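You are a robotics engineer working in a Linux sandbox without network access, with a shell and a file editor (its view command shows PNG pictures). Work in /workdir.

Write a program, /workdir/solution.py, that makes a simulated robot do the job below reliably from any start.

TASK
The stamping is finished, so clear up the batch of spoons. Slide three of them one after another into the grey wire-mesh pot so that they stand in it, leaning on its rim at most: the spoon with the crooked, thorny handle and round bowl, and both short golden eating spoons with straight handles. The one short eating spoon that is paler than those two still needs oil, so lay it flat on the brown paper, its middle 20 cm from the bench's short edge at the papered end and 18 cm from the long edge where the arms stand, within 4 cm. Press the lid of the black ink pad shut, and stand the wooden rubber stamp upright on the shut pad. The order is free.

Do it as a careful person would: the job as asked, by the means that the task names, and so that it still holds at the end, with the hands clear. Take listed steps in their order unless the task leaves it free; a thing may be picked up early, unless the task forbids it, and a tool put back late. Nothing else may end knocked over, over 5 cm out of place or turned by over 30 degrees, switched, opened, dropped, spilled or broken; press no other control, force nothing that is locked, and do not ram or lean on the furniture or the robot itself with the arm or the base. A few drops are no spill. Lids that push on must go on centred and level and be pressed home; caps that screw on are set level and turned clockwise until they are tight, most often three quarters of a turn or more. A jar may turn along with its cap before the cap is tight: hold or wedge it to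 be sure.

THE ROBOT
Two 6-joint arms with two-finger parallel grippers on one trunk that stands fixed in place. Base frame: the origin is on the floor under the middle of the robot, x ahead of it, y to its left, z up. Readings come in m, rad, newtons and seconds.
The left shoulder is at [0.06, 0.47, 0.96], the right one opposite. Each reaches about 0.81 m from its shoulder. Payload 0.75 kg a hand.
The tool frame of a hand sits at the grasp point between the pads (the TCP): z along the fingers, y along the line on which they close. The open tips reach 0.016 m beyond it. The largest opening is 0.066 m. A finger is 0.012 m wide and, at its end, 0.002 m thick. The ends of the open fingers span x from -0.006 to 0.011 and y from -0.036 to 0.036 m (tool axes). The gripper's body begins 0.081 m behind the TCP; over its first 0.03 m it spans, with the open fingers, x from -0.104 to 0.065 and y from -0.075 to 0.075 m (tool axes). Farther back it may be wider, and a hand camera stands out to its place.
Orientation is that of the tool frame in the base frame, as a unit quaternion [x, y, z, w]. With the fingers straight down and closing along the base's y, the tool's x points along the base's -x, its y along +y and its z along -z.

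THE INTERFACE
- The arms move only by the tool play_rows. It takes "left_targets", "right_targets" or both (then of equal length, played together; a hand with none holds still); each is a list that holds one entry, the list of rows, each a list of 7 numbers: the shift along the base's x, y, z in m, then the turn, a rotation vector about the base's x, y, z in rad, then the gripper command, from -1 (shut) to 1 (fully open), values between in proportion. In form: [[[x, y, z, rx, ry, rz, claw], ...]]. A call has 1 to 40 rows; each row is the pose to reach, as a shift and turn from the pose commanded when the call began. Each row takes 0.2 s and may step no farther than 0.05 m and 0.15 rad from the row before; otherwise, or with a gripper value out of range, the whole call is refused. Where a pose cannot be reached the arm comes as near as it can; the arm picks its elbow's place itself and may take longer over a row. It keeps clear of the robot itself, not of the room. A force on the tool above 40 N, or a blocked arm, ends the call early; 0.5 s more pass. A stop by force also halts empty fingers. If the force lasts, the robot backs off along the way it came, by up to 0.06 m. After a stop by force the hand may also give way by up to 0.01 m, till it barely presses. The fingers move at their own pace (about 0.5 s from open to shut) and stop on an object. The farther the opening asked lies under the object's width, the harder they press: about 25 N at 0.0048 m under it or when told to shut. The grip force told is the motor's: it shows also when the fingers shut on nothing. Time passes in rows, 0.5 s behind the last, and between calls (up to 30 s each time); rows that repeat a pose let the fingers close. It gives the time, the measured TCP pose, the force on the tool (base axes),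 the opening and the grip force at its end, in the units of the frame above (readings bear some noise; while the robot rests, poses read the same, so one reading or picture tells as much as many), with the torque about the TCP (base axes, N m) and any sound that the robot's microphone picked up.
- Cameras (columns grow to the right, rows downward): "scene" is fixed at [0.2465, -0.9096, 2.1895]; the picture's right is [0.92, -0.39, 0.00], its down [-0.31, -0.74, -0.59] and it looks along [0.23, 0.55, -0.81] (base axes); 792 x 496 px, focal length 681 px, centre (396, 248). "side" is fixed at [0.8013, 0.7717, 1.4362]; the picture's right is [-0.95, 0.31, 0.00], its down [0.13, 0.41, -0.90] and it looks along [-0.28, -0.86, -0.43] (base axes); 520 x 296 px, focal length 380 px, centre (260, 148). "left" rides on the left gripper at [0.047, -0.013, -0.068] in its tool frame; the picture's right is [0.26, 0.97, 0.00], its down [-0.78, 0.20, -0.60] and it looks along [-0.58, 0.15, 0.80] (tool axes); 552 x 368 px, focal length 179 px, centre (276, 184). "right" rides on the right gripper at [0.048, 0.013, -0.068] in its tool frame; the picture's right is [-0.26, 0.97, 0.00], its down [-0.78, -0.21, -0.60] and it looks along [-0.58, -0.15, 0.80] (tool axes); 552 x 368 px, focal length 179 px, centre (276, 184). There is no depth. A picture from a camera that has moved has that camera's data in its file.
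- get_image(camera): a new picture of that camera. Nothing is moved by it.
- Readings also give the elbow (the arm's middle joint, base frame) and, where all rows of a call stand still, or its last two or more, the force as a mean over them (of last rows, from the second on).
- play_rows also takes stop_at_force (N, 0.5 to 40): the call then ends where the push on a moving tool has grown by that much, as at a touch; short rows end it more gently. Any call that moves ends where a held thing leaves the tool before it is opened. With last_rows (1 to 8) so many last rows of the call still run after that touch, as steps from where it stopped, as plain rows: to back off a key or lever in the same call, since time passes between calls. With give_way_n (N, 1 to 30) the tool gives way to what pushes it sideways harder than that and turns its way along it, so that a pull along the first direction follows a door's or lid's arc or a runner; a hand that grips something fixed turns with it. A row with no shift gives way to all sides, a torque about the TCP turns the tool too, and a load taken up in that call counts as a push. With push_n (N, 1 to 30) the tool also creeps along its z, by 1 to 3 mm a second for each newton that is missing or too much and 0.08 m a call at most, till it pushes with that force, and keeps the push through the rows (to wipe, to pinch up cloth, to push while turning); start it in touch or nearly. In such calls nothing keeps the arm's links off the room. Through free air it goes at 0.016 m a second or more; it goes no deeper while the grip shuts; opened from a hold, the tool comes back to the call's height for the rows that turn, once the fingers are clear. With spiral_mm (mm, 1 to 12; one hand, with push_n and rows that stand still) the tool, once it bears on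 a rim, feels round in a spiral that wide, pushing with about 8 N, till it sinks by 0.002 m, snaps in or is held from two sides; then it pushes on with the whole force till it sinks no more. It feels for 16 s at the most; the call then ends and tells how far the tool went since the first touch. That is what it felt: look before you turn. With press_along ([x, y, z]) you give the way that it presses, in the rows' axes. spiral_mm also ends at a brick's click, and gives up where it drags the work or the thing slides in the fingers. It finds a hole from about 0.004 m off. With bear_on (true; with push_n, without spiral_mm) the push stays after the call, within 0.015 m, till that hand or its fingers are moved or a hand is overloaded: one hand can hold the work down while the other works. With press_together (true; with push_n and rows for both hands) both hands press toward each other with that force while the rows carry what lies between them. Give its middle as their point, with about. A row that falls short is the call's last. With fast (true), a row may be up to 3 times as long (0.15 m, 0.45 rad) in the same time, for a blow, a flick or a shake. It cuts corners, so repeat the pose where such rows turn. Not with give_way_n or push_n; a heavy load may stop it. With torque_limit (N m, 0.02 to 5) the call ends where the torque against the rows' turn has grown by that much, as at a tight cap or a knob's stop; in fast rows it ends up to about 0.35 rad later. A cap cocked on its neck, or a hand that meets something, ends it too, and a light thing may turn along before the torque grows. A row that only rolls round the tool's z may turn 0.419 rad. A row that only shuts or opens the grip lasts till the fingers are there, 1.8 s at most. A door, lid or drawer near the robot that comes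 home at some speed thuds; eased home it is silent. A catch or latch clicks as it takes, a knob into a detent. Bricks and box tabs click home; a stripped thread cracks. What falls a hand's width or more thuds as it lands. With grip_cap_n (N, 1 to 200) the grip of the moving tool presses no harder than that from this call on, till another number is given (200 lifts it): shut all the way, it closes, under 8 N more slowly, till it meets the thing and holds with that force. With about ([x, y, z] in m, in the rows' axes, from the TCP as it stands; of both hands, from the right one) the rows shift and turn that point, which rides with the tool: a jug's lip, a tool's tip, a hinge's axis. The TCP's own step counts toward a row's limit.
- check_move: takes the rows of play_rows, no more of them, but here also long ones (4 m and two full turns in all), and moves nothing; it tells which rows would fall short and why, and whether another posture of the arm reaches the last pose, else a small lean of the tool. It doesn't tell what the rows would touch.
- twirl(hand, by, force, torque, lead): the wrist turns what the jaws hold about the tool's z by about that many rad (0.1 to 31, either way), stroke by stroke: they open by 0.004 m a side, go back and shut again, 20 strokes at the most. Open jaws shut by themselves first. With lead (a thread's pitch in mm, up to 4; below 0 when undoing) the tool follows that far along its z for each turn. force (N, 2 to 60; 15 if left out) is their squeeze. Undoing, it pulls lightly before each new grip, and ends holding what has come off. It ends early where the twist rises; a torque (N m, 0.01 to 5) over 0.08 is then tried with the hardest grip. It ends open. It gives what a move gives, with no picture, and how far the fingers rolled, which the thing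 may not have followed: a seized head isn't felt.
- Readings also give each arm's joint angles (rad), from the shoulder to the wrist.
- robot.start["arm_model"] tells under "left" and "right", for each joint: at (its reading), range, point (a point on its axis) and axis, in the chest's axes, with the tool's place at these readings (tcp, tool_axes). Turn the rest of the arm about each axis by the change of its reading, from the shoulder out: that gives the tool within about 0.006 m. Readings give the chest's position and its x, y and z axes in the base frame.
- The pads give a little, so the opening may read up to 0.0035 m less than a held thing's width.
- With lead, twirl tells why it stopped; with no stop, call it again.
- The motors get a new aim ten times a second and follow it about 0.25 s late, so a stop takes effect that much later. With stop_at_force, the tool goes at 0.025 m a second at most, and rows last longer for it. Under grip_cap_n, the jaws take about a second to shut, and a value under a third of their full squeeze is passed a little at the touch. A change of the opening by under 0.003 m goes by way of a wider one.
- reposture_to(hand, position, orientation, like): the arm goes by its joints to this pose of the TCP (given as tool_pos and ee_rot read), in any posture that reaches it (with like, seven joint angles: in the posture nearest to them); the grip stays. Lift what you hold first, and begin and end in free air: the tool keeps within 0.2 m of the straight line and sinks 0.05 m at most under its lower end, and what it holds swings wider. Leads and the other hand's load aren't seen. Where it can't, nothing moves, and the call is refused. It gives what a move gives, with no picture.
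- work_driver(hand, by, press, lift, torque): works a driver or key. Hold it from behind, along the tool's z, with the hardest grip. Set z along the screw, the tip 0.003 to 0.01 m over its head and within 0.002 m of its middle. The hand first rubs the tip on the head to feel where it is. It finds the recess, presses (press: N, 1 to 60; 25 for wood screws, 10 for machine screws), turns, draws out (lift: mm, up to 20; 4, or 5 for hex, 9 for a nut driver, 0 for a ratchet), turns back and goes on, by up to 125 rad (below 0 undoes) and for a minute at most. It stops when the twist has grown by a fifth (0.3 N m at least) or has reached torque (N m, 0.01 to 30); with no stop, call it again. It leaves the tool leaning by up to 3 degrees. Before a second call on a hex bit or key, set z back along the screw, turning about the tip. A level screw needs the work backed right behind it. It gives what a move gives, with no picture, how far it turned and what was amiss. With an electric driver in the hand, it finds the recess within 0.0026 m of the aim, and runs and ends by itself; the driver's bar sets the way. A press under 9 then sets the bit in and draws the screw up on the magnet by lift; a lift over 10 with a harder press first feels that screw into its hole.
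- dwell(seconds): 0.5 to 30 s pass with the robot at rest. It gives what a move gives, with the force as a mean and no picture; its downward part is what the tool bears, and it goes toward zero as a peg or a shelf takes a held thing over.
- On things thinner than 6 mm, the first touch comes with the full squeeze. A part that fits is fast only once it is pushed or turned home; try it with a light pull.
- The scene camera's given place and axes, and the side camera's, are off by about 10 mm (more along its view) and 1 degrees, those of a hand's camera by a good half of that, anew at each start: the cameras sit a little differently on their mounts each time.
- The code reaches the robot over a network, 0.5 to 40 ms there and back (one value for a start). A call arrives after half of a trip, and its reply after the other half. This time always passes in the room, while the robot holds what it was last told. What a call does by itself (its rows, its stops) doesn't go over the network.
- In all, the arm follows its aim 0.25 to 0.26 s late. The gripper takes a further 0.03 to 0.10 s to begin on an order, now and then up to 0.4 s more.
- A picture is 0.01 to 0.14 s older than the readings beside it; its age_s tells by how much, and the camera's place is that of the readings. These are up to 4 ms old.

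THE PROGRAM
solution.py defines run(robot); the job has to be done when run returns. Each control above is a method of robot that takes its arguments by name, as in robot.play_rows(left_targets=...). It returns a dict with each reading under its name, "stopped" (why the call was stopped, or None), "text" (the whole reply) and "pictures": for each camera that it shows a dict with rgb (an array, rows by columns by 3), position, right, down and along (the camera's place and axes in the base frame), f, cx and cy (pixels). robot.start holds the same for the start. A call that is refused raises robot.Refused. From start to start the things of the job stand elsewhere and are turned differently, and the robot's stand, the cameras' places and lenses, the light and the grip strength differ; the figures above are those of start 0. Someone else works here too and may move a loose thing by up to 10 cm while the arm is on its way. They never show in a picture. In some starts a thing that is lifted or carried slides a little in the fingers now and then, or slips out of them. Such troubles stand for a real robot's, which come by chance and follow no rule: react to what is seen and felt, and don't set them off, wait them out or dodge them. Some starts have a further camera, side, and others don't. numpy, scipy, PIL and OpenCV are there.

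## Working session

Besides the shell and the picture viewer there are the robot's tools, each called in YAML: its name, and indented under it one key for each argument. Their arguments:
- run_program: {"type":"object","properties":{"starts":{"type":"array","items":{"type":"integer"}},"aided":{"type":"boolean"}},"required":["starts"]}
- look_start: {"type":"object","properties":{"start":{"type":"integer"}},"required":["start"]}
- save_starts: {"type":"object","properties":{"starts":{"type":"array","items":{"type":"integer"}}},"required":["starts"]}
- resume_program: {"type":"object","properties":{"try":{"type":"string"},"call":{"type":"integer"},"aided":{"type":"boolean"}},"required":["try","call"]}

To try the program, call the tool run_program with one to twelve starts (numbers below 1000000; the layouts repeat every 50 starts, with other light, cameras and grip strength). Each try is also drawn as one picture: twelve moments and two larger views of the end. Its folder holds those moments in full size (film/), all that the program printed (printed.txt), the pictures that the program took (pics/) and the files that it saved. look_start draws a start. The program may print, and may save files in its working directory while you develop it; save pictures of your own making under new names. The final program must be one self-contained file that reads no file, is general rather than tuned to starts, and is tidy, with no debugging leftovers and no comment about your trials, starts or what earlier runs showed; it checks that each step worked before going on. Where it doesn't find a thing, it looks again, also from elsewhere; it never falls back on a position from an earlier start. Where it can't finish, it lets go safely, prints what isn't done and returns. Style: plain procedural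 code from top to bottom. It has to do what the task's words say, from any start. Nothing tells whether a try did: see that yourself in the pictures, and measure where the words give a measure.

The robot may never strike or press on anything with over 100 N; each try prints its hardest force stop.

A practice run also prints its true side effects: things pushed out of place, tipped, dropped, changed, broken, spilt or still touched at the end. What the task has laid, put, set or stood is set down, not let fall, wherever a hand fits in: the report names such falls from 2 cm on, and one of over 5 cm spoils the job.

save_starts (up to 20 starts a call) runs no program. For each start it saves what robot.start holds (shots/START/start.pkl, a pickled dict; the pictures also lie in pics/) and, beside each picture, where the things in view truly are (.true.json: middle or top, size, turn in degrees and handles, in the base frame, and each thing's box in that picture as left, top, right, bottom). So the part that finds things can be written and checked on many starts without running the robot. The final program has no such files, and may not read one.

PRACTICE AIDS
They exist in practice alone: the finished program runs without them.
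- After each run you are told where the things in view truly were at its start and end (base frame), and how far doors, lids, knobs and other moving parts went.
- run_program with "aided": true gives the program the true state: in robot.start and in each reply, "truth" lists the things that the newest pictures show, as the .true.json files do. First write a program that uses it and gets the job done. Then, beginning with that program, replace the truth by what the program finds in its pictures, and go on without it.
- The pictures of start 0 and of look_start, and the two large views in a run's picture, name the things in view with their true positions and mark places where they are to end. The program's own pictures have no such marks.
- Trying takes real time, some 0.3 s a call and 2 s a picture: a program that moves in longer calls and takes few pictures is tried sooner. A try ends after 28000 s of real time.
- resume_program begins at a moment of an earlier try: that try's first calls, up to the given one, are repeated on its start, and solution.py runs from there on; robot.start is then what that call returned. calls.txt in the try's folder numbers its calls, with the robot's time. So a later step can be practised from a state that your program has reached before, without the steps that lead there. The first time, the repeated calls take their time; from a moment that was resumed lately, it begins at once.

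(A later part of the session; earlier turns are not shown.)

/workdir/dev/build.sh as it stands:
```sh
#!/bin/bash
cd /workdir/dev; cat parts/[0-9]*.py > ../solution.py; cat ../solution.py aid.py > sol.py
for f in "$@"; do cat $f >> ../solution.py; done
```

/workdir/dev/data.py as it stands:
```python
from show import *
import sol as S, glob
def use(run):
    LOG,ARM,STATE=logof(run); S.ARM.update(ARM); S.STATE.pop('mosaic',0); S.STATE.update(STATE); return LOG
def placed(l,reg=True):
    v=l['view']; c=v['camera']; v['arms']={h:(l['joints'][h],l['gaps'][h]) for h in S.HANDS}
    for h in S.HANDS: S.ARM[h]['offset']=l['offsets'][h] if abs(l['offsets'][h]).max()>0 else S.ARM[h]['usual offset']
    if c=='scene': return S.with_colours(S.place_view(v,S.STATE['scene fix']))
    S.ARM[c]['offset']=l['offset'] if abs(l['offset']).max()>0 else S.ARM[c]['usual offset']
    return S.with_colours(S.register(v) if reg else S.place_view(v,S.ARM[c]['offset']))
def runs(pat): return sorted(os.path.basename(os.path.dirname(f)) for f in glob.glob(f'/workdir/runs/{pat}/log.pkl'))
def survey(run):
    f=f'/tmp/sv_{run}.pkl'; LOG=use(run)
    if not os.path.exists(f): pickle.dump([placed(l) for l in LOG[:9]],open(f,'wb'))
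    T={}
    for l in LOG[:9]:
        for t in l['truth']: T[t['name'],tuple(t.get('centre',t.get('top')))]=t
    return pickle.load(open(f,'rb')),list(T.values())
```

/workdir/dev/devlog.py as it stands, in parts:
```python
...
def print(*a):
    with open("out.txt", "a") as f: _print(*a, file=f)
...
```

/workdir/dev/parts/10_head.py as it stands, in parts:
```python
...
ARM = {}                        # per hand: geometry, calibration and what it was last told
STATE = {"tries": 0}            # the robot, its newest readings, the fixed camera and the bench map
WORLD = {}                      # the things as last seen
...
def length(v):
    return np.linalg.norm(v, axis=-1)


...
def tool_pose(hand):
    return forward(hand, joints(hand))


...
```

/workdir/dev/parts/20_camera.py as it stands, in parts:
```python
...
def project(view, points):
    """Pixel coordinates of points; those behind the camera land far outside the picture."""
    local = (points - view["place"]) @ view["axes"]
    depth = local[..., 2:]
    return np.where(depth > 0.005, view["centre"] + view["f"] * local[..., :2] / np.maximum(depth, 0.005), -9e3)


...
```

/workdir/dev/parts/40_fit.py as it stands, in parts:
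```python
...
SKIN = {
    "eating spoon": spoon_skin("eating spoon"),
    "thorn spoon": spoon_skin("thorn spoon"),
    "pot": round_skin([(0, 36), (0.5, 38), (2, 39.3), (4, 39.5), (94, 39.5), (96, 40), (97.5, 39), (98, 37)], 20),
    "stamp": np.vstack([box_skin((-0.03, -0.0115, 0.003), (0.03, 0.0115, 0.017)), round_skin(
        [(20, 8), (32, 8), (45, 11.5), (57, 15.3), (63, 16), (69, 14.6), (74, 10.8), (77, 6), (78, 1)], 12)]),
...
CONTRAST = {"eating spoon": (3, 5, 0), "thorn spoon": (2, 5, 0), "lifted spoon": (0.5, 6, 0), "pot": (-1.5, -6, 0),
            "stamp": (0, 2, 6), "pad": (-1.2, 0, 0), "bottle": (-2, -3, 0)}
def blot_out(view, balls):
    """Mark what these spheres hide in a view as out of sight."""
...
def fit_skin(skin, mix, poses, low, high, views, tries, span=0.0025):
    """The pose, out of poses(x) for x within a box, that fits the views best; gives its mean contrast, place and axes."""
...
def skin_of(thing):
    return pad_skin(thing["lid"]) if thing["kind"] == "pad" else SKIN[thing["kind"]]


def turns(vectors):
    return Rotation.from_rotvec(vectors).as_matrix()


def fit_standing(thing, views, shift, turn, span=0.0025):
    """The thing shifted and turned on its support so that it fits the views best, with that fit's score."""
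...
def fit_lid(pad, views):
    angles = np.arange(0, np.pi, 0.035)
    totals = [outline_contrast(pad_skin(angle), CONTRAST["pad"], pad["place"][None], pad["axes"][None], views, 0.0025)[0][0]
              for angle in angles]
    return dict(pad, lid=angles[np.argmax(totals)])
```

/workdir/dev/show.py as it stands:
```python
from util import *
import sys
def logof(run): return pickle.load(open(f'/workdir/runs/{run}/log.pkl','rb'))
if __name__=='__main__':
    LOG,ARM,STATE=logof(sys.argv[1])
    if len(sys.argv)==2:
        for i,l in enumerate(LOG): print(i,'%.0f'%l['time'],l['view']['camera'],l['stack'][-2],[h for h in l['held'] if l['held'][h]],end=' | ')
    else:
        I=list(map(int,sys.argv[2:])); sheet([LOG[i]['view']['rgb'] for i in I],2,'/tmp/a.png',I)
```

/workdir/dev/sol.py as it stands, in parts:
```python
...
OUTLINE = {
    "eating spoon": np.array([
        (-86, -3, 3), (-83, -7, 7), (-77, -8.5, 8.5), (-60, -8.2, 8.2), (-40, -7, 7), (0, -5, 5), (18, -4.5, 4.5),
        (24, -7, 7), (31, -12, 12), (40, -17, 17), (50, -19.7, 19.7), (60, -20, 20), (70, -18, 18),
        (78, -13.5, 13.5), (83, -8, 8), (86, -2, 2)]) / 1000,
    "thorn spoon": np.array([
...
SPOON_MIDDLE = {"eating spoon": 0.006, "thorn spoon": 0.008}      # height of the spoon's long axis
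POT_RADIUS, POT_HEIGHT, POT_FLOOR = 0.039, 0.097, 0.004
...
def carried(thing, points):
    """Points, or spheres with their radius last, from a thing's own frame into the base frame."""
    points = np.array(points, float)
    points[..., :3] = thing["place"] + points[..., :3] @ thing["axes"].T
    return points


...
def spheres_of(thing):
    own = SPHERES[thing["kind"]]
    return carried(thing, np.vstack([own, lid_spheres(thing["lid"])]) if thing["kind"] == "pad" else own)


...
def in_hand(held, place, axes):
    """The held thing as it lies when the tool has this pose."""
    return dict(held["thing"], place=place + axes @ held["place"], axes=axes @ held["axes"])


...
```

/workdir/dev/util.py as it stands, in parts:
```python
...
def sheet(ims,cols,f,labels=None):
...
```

```bash
cd /workdir/dev && cat >> parts/40_fit.py <<'E'
def fit_in_hand(hand, views, slip):
    """The held thing where it fits the views best, within slip times what the fingers allow it."""
    place, axes = tool_pose(hand)
    thing = in_hand(ARM[hand]["held"], place, axes)
    pivot = place + axes @ PINCH

    def poses(x):
        turn = turns(x[:, 3:] @ axes.T)
        return pivot + x[:, :3] @ axes.T + turn @ (thing["place"] - pivot), turn @ thing["axes"]

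    box = np.array([0.03 * slip, 0.004, 0.003 + 0.01 * slip, 0.4, 0.8 * slip, 0.15 + 0.2 * slip])
    mix = CONTRAST["stamp" if thing["kind"] == "stamp" else "lifted spoon"]
    score, place, axes = fit_skin(skin_of(thing), mix, poses, -box, box, views, int(3000 * slip))
    return dict(thing, place=place, axes=axes, score=score)


def fit_in_pot(spoon, views):
    """The spoon where it fits the views best with its handle's end in the pot and its stem within the rim."""
    end = OUTLINE[spoon["kind"]][0]
    end = np.array([end[0], end[1:].mean(), SPOON_MIDDLE[spoon["kind"]]])

    def poses(x):
        foot, top = (v * 0.036 / np.maximum(length(v), 1)[:, None] for v in (x[:, :2], x[:, 2:4]))
        over = top - foot
        angles = np.c_[np.arctan2(over[:, 1], over[:, 0]), -np.arctan2(POT_HEIGHT - x[:, 4], length(over))]
        axes = Rotation.from_euler("ZYX", np.c_[angles, x[:, 5] - angles[:, 0]]).as_matrix()
        return WORLD["pot"]["place"] + np.c_[foot, x[:, 4]] - axes @ end, axes

    low, high = [-1, -1, -1, -1, POT_FLOOR, -np.pi], [1, 1, 1, 1, 0.03, np.pi]
    score, place, axes = fit_skin(SKIN[spoon["kind"]], CONTRAST["lifted spoon"], poses, low, high, views, 6000, 0.003)
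    return dict(spoon, place=place, axes=axes, score=score)


E
sed -i 's/^TIP = 0.016 .*/&\nPINCH = np.array([0.0035, 0.0, 0.009])      # where in the tool frame the pads hold a small thing/' parts/10_head.py; ./build.sh; cat > t_ref.py <<'E'
from data import *
import time,sys
NAMES = {"thorn spoon": "round thorn spoon", "pale spoon": "sanded eating spoon", "golden spoon 1": "finished eating spoon", "golden spoon 2": "finished eating spoon", "pot": "brush pot", "pad": "ink pad", "stamp": "rubber stamp"}
CEN={'eating spoon':.006,'thorn spoon':.009,'stamp':.039,'pot':.049,'pad':.007}
def cmp(f,ls):
    mid=S.carried(f,(0,0,CEN[f['kind']])); c=[t for l in ls for t in l['truth'] if t['name']==NAMES[f['name']] and 'centre' in t]
    if not c: return '%.2f unseen'%f['score']
    t=min(c,key=lambda t:S.length(t['centre']-mid))
    return '%s %.2f[%.0f %.0f %.0f'%(f['name'][:4],f['score'],*((mid-t['centre'])*1000))+(' t%.0f/%d]'%(np.degrees(np.arccos(f['axes'][2,2])),t['tilt']) if t['tilt'] or f['axes'][2,2]<.999 else ']')
def setup(l):
    S.WORLD.clear(); S.WORLD.update(l['world']); S.STATE['readings']={}
    for h in S.HANDS:
        q=np.zeros(7); q[S.JOINTS]=l['joints'][h]; S.STATE['readings'][h+'_joint angles']=q; S.STATE['readings'][h+'_finger_gap']=l['gaps'][h]
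        S.ARM[h]['held']=l['held'][h]
def draw(v,things,R=.13):
    im=cv2.resize(v['rgb'],None,fx=3,fy=3,interpolation=cv2.INTER_CUBIC); im[cv2.resize(v['colours'][...,3],None,fx=3,fy=3)<.5]//=2
    for k,f in enumerate(things):
        sk=S.skin_of(f); P=S.carried(f,sk[:,:3]); N=sk[:,3:]@f['axes'].T; r=P-v['place']; m=abs((r*N).sum(1)/S.length(r))<.35
        for p in S.project(v,P[m])*3: cv2.circle(im,(int(p[0]),int(p[1])),2,[(255,0,0),(0,255,0),(0,0,255),(255,0,255)][k%4],-1)
    c=S.carried(things[0],(0,0,CEN[things[0]['kind']])); p=S.project(v,c)*3; n=int(3*v['f']*R/max(.1,(c-v['place'])@v['axes'][:,2]))
    return cv2.resize(cv2.getRectSubPix(im,(2*n,2*n),(float(p[0]),float(p[1]))),(300,300),interpolation=cv2.INTER_AREA)
if __name__=='__main__':
  ims=[]
  for run in runs(sys.argv[1]):
    LOG=use(run); i=9; out=[]; potted=[]; cur=None
    while i<len(LOG):
        l=LOG[i]; fn=l['stack'][-2]; j=i+1
        while j<len(LOG) and LOG[j]['stack']==l['stack'] and fn=='slide_into_pot' and any(LOG[j]['held'].values())==any(l['held'].values()): j+=1
        ls=LOG[i:j]; i=j
        if fn in('run','retruth'): continue
        V=[placed(x) for x in ls]; setup(ls[-1]); W=S.WORLD; h=[h for h in S.HANDS if S.ARM[h]['held']]; t0=time.time()
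        if fn=='approach':
            p=S.tool_pose(l['view']['camera'])[0]; w=W['pad'] if 'shut_lid' in l['stack'] else W['stamp'] if 'stand_stamp' in l['stack'] else min((w for w in W.values() if 'spoon' in w['kind']),key=lambda w:S.length(w['place']-p)); out.append('hover '+cmp(S.fit_standing(w,V,.02,.25),ls))
        if fn=='shut_lid' or fn=='stand_stamp': f=S.fit_lid(S.fit_standing(W['pad'],V,.02,.25),V); out.append(cmp(f,ls)+' lid %.2f'%f['lid'])
        if fn=='slide_into_pot': f=S.fit_standing(W['pot'],V,.02,0); out.append(cmp(f,ls)); W['pot']=f
        if h and fn!='lay_down':
            a,b=S.fit_in_hand(h[0],V,.2),S.fit_in_hand(h[0],V,1); out.append('HELD '+cmp(a,ls)+cmp(b,ls)[4:]); cur=a['name']
            if 'H' in sys.argv[2]: ims+=[draw(v,[a,b]) for v in V]
        if not h and fn=='stand_stamp': out.append('stood '+cmp(S.fit_standing(W['stamp'],V,.02,.4),ls))
        if not h and fn=='lay_down': out.append('laid '+cmp(S.fit_standing(W['pale spoon'],V,.03,.4),ls))
        if not h and fn=='slide_into_pot':
            potted.insert(0,cur); fs=[]; U=V
            for k in potted:
                f=S.fit_in_pot(W[k],U); fs.append(f); U=[S.blot_out(v,S.spheres_of(f)) for v in U]; out.append('POT '+cmp(f,ls))
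            if 'P' in sys.argv[2] and len(fs)>1: ims+=[draw(v,fs) for v in V]
    print(run,' | '.join(out),flush=True)
  if ims: sheet(ims[:30],6,sys.argv[3])
E
export OMP_NUM_THREADS=1 OPENBLAS_NUM_THREADS=1; python3 t_ref.py '013_start[57]' H /tmp/a.png > /tmp/oA 2>&1 & time python3 t_ref.py '013_start1?' P /tmp/b.png > /tmp/oB 2>&1; wait; cat /tmp/oA /tmp/oB
```

```text
013_start5 hover pad 0.46[-1 6 0] | pad 0.45[1 8 0] lid 0.00 | hover gold 0.83[1 4 0] | pot 0.54[2 10 0] | HELD gold 0.66[-2 5 -2 t83/81] 0.67[-1 4 1 t83/81] | pot 0.33[1 8 0] | POT gold 0.67[-1 5 0 t120/56] | hover gold 0.80[2 5 0] | pot 0.49[-1 5 0] | HELD gold 0.61[1 3 2 t84/81] 0.65[0 2 2 t81/81] | pot 0.40[-2 6 0] | POT gold 0.45[-10 6 18 t101/63] | POT gold 0.36[-43 -3 19 t95/63] | hover thor 0.74[1 7 0] | pot 0.36[3 9 0] | HELD thor 0.77[-1 4 0 t82/82] 0.77[-1 4 -0 t82/82] | pot 0.25[2 8 0] | POT thor 0.31[-4 59 -0 t116/85] | POT gold 0.57[-9 -7 23 t84/56] | POT gold 0.37[-33 -14 7 t97/63] | hover pale 0.80[1 5 0] | laid pale 0.74[-4 5 -1 t0/3] | hover stam 0.47[-0 5 0] | pad 0.43[0 7 0] lid 0.00 | HELD stam 0.50[-1 5 -2 t2/3] 0.45[18 -0 -9 t22/3] | pad 0.42[-0 5 0] lid 0.07 | stood stam 0.51[-1 8 1]
013_start7 hover pad 0.42[-5 5 0] | pad 0.43[-6 6 0] lid 0.04 | hover gold 0.76[-1 5 0] | pot 0.38[0 3 0] | HELD gold 0.56[4 2 5 t65/66] 0.68[0 3 1 t68/66] | pot 0.37[-1 4 0] | POT gold 0.45[-12 9 34 t100/56] | hover gold 0.81[2 7 0] | pot 0.41[-1 3 0] | HELD gold 0.64[-1 2 2 t84/82] 0.66[-1 2 -2 t79/82] | pot 0.30[1 4 0] | POT gold 0.51[-1 6 0 t64/67] | POT gold 0.48[-10 -16 31 t89/67] | hover thor 0.77[2 9 0] | pot 0.45[0 3 0] | HELD thor 0.68[1 2 0 t79/80] 0.67[-0 2 1 t80/80] | pot 0.27[-3 8 0] | POT thor 0.29[-9 40 11 t97/69] | POT gold 0.64[-16 -12 29 t88/56] | POT gold 0.59[-35 -10 17 t91/56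] | hover pale 0.77[2 8 0] | laid pale 0.69[-1 10 -0] | hover stam 0.46[-2 6 0] | pad 0.35[-6 7 0] lid 0.00 | HELD stam 0.55[-7 5 -4 t7/8] 0.60[-6 3 -10 t10/8] | pad 0.39[-5 6 0] lid 0.04 | stood stam 0.49[-4 6 0]
013_start10 hover pad 0.47[-4 6 0] | pad 0.42[-3 9 0] lid 0.04 | hover gold 0.78[-6 4 0] | pot 0.36[-2 2 0] | HELD gold 0.62[-2 3 -6 t77/82] 0.36[-7 5 -13 t36/82] | pot 0.27[-3 1 0] | POT gold 0.68[-3 1 1 t56/55] | hover gold 0.82[-5 3 0] | pot 0.30[-6 1 0] | HELD gold 0.61[-4 4 -1 t81/80] 0.62[-2 5 -2 t79/80] | pot 0.27[-3 6 0] | POT gold 0.49[-9 1 32 t87/56] | POT gold 0.39[-1 4 29 t85/65] | hover thor 0.69[-3 6 0] | pot 0.38[-4 7 0] | HELD thor 0.73[-6 4 1 t73/72] 0.73[-6 4 1 t73/72] | pot 0.27[-5 6 0] | POT thor 0.64[-3 4 3 t85/84] | POT gold 0.53[-12 2 13 t88/55] | POT gold 0.39[9 9 15 t92/67] | hover pale 0.78[-1 3 0] | laid pale 0.77[-1 2 -0] | hover stam 0.46[-7 6 0] | pad 0.29[-4 7 0] lid 0.00 | HELD stam 0.54[-8 6 -7 t8/7] 0.55[-9 4 -15 t10/7] | pad 0.30[-2 3 0] lid 0.00 | stood stam 0.49[-7 6 -1]
013_start11 hover pad 0.38[2 -1 0] | pad 0.43[3 3 0] lid 0.07 | hover gold 0.76[9 -1 0] | pot 0.41[3 -3 0] | HELD gold 0.61[4 1 -0 t80/81] 0.38[0 2 0 t50/81] | pot 0.35[-1 -1 0] | POT gold 0.43[-10 3 24 t97/55] | hover gold 0.81[4 -4 0] | pot 0.39[3 -0 0] | HELD gold 0.62[3 -2 -4 t79/81] 0.28[-18 0 -25 t35/81] | pot 0.29[3 -1 0] | POT gold 0.46[-4 -1 22 t92/55] | POT gold 0.45[-23 27 18 t91/82] | hover thor 0.77[6 -1 0] | pot 0.37[3 -0 0] | HELD thor 0.65[4 -1 2 t84/84] 0.64[3 -1 3 t83/84] | pot 0.25[2 -2 0] | POT thor 0.45[-6 -20 32 t93/88] | POT gold 0.51[14 -3 20 t96/69] | POT gold 0.53[-29 15 7 t91/69] | hover pale 0.81[4 -4 0] | laid pale 0.78[1 -4 -0] | hover stam 0.48[-1 1 0] | pad 0.35[3 3 0] lid 1.12 | HELD stam 0.59[0 4 -5 t10/2] 0.59[-2 7 5 t12/2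] | pad 0.36[6 1 0] lid 0.00 | stood stam 0.46[2 2 0]
real	0m52.352s
user	0m51.035s
sys	0m0.449s
```

View /tmp/a.png

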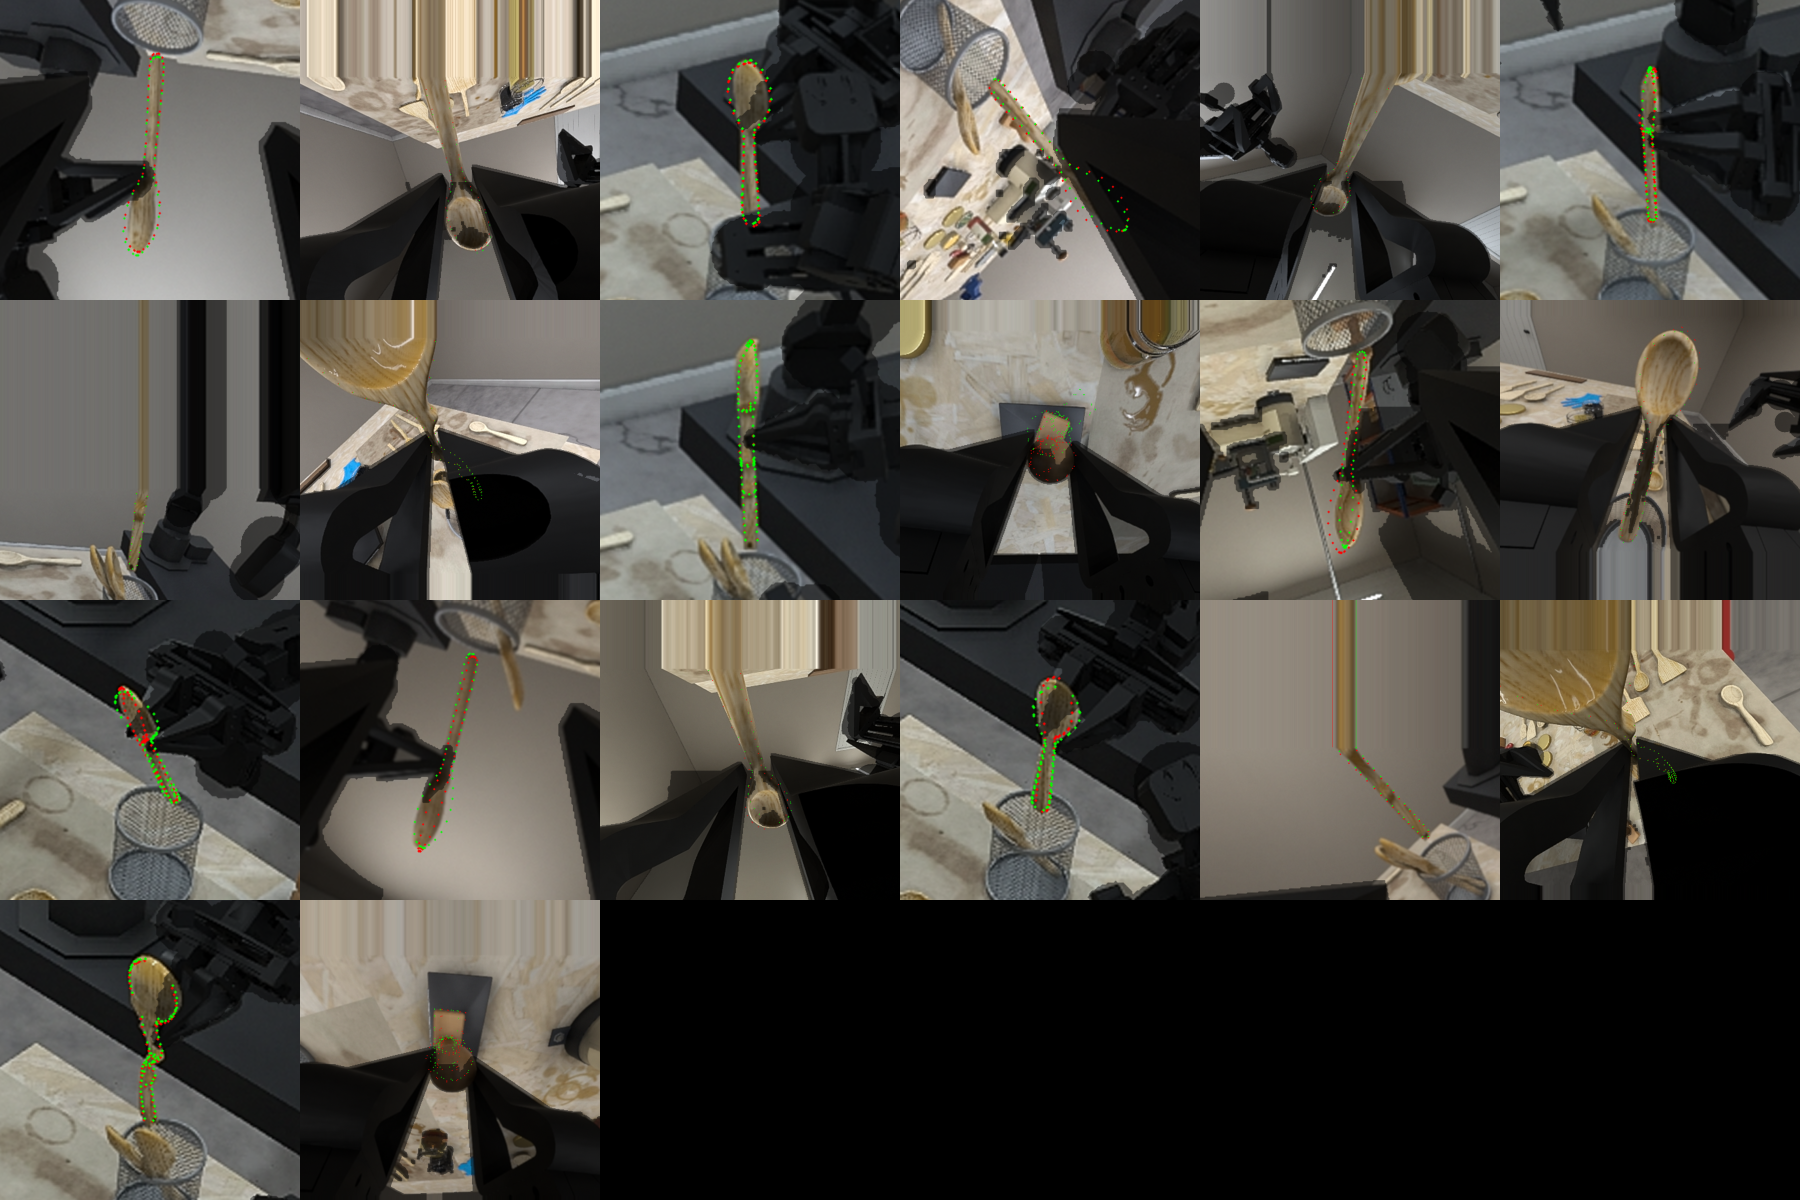

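View /tmp/b.png

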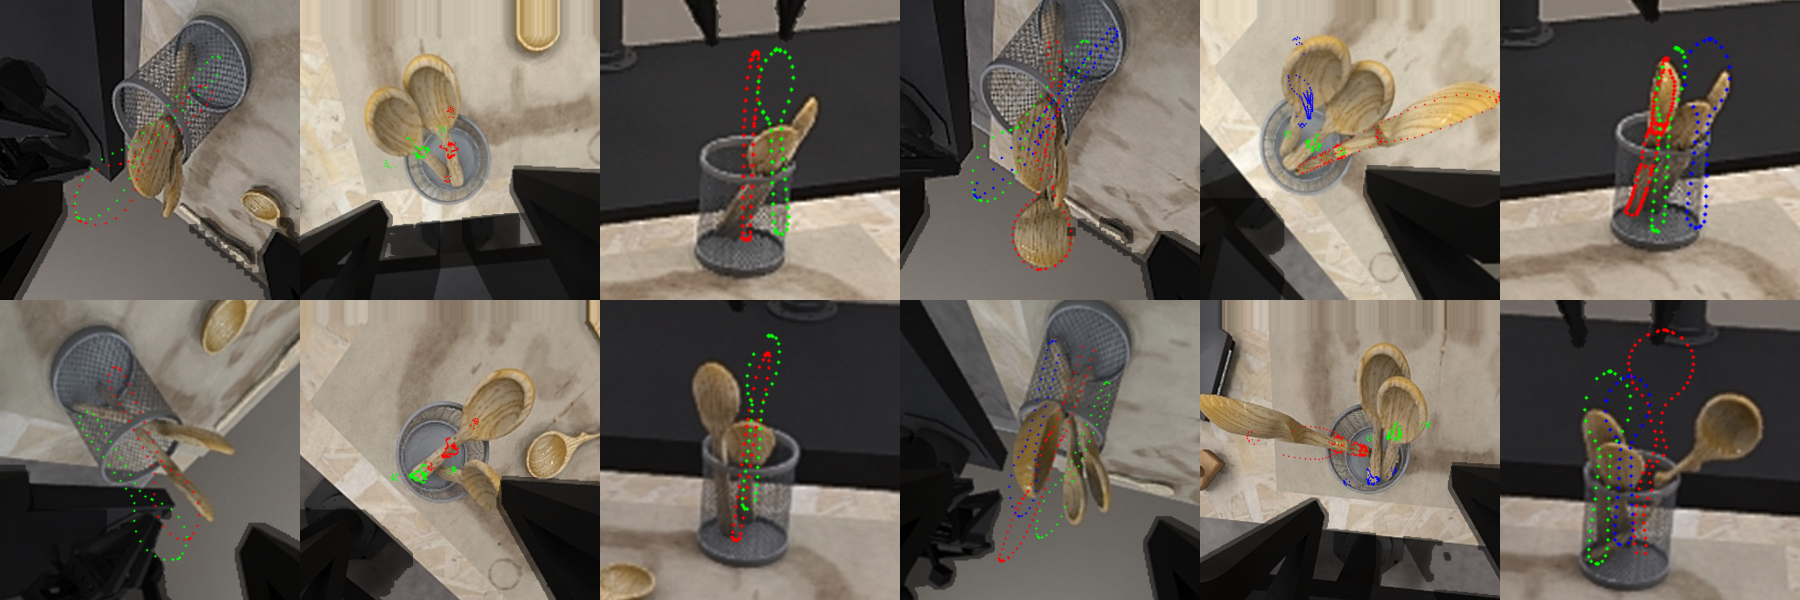

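```bash
cd /workdir/dev; ls -la . parts; wc -l parts/*.py; cat build.sh
```

```text
.:
total 99076
drwxr-xr-x 3 agent agent     4096 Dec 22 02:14 .
drwxr-xr-x 7 agent agent     4096 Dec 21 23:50 ..
-rw-r--r-- 1 agent agent     1388 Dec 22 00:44 aid.py
-rw-r--r-- 1 agent agent     3387 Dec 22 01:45 aided1.py
-rwxr-xr-x 1 agent agent      151 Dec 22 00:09 build.sh
-rw-r--r-- 1 agent agent     1289 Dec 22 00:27 chk.py
-rw-r--r-- 1 agent agent  6097898 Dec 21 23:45 close.pkl
-rw-r--r-- 1 agent agent      306 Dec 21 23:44 closeup.py
-rw-r--r-- 1 agent agent     1085 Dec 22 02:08 data.py
-rw-r--r-- 1 agent agent     2298 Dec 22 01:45 devlog.py
-rw-r--r-- 1 agent agent      200 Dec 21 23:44 finger.npy
-rw-r--r-- 1 agent agent     3970 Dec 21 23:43 fingerfit.py
-rw-r--r-- 1 agent agent     1861 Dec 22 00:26 fit2.py
-rw-r--r-- 1 agent agent     1972 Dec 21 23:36 fiterr.py
-rw-r--r-- 1 agent agent      627 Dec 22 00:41 fr.py
-rw-r--r-- 1 agent agent      539 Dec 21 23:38 fric.py
-rw-r--r-- 1 agent agent     1077 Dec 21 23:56 fric2.py
-rw-r--r-- 1 agent agent     1494 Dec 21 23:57 fric3.py
-rw-r--r-- 1 agent agent  1005818 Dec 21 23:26 gt.pkl
-rw-r--r-- 1 agent agent     2458 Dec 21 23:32 gthand.py
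-rw-r--r-- 1 agent agent     3838 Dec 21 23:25 gtmap.py
-rw-r--r-- 1 agent agent 88089444 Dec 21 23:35 hand_gt.pkl
-rw-r--r-- 1 agent agent     1469 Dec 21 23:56 hull.py
-rw-r--r-- 1 agent agent  2480336 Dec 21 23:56 hull0.npy
-rw-r--r-- 1 agent agent  3564608 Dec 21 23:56 hull1.npy
-rw-r--r-- 1 agent agent     1081 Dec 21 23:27 kin.py
-rw-r--r-- 1 agent agent      562 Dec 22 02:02 mv.py
drwxr-xr-x 2 agent agent     4096 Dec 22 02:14 parts
-rw-r--r-- 1 agent agent     3426 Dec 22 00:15 phys1.py
-rw-r--r-- 1 agent agent     3834 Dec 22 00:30 phys2.py
-rw-r--r-- 1 agent agent      448 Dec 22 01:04 show.py
-rw-r--r-- 1 agent agent      989 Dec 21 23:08 show_truth.py
-rw-r--r-- 1 agent agent    60757 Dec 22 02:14 sol.py
-rw-r--r-- 1 agent agent     3682 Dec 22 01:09 survey_opt.py
-rw-r--r-- 1 agent agent     1478 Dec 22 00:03 t_cal.py
-rw-r--r-- 1 agent agent     1090 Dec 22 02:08 t_find.py
-rw-r--r-- 1 agent agent     2019 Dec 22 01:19 t_order.py
-rw-r--r-- 1 agent agent     1051 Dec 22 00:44 t_plan.py
-rw-r--r-- 1 agent agent     3697 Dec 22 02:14 t_ref.py
-rw-r--r-- 1 agent agent     1596 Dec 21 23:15 util.py

parts:
total 84
drwxr-xr-x 2 agent agent  4096 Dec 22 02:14 .
drwxr-xr-x 3 agent agent  4096 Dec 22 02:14 ..
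-rw-r--r-- 1 agent agent  7059 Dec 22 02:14 10_head.py
-rw-r--r-- 1 agent agent 11615 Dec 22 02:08 20_camera.py
-rw-r--r-- 1 agent agent  7088 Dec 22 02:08 25_shapes.py
-rw-r--r-- 1 agent agent  4811 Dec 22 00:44 30_move.py
-rw-r--r-- 1 agent agent  1600 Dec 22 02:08 35_survey.py
-rw-r--r-- 1 agent agent  8901 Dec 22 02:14 40_fit.py
-rw-r--r-- 1 agent agent  3009 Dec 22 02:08 45_find.py
-rw-r--r-- 1 agent agent  8993 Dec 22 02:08 50_plan.py
-rw-r--r-- 1 agent agent  6293 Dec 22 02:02 60_steps.py
  192 parts/10_head.py
  234 parts/20_camera.py
  155 parts/25_shapes.py
  108 parts/30_move.py
   36 parts/35_survey.py
  178 parts/40_fit.py
   57 parts/45_find.py
  206 parts/50_plan.py
  165 parts/60_steps.py
 1331 total
#!/bin/bash
cd /workdir/dev; cat parts/[0-9]*.py > ../solution.py; cat ../solution.py aid.py > sol.py
for f in "$@"; do cat $f >> ../solution.py; done
```

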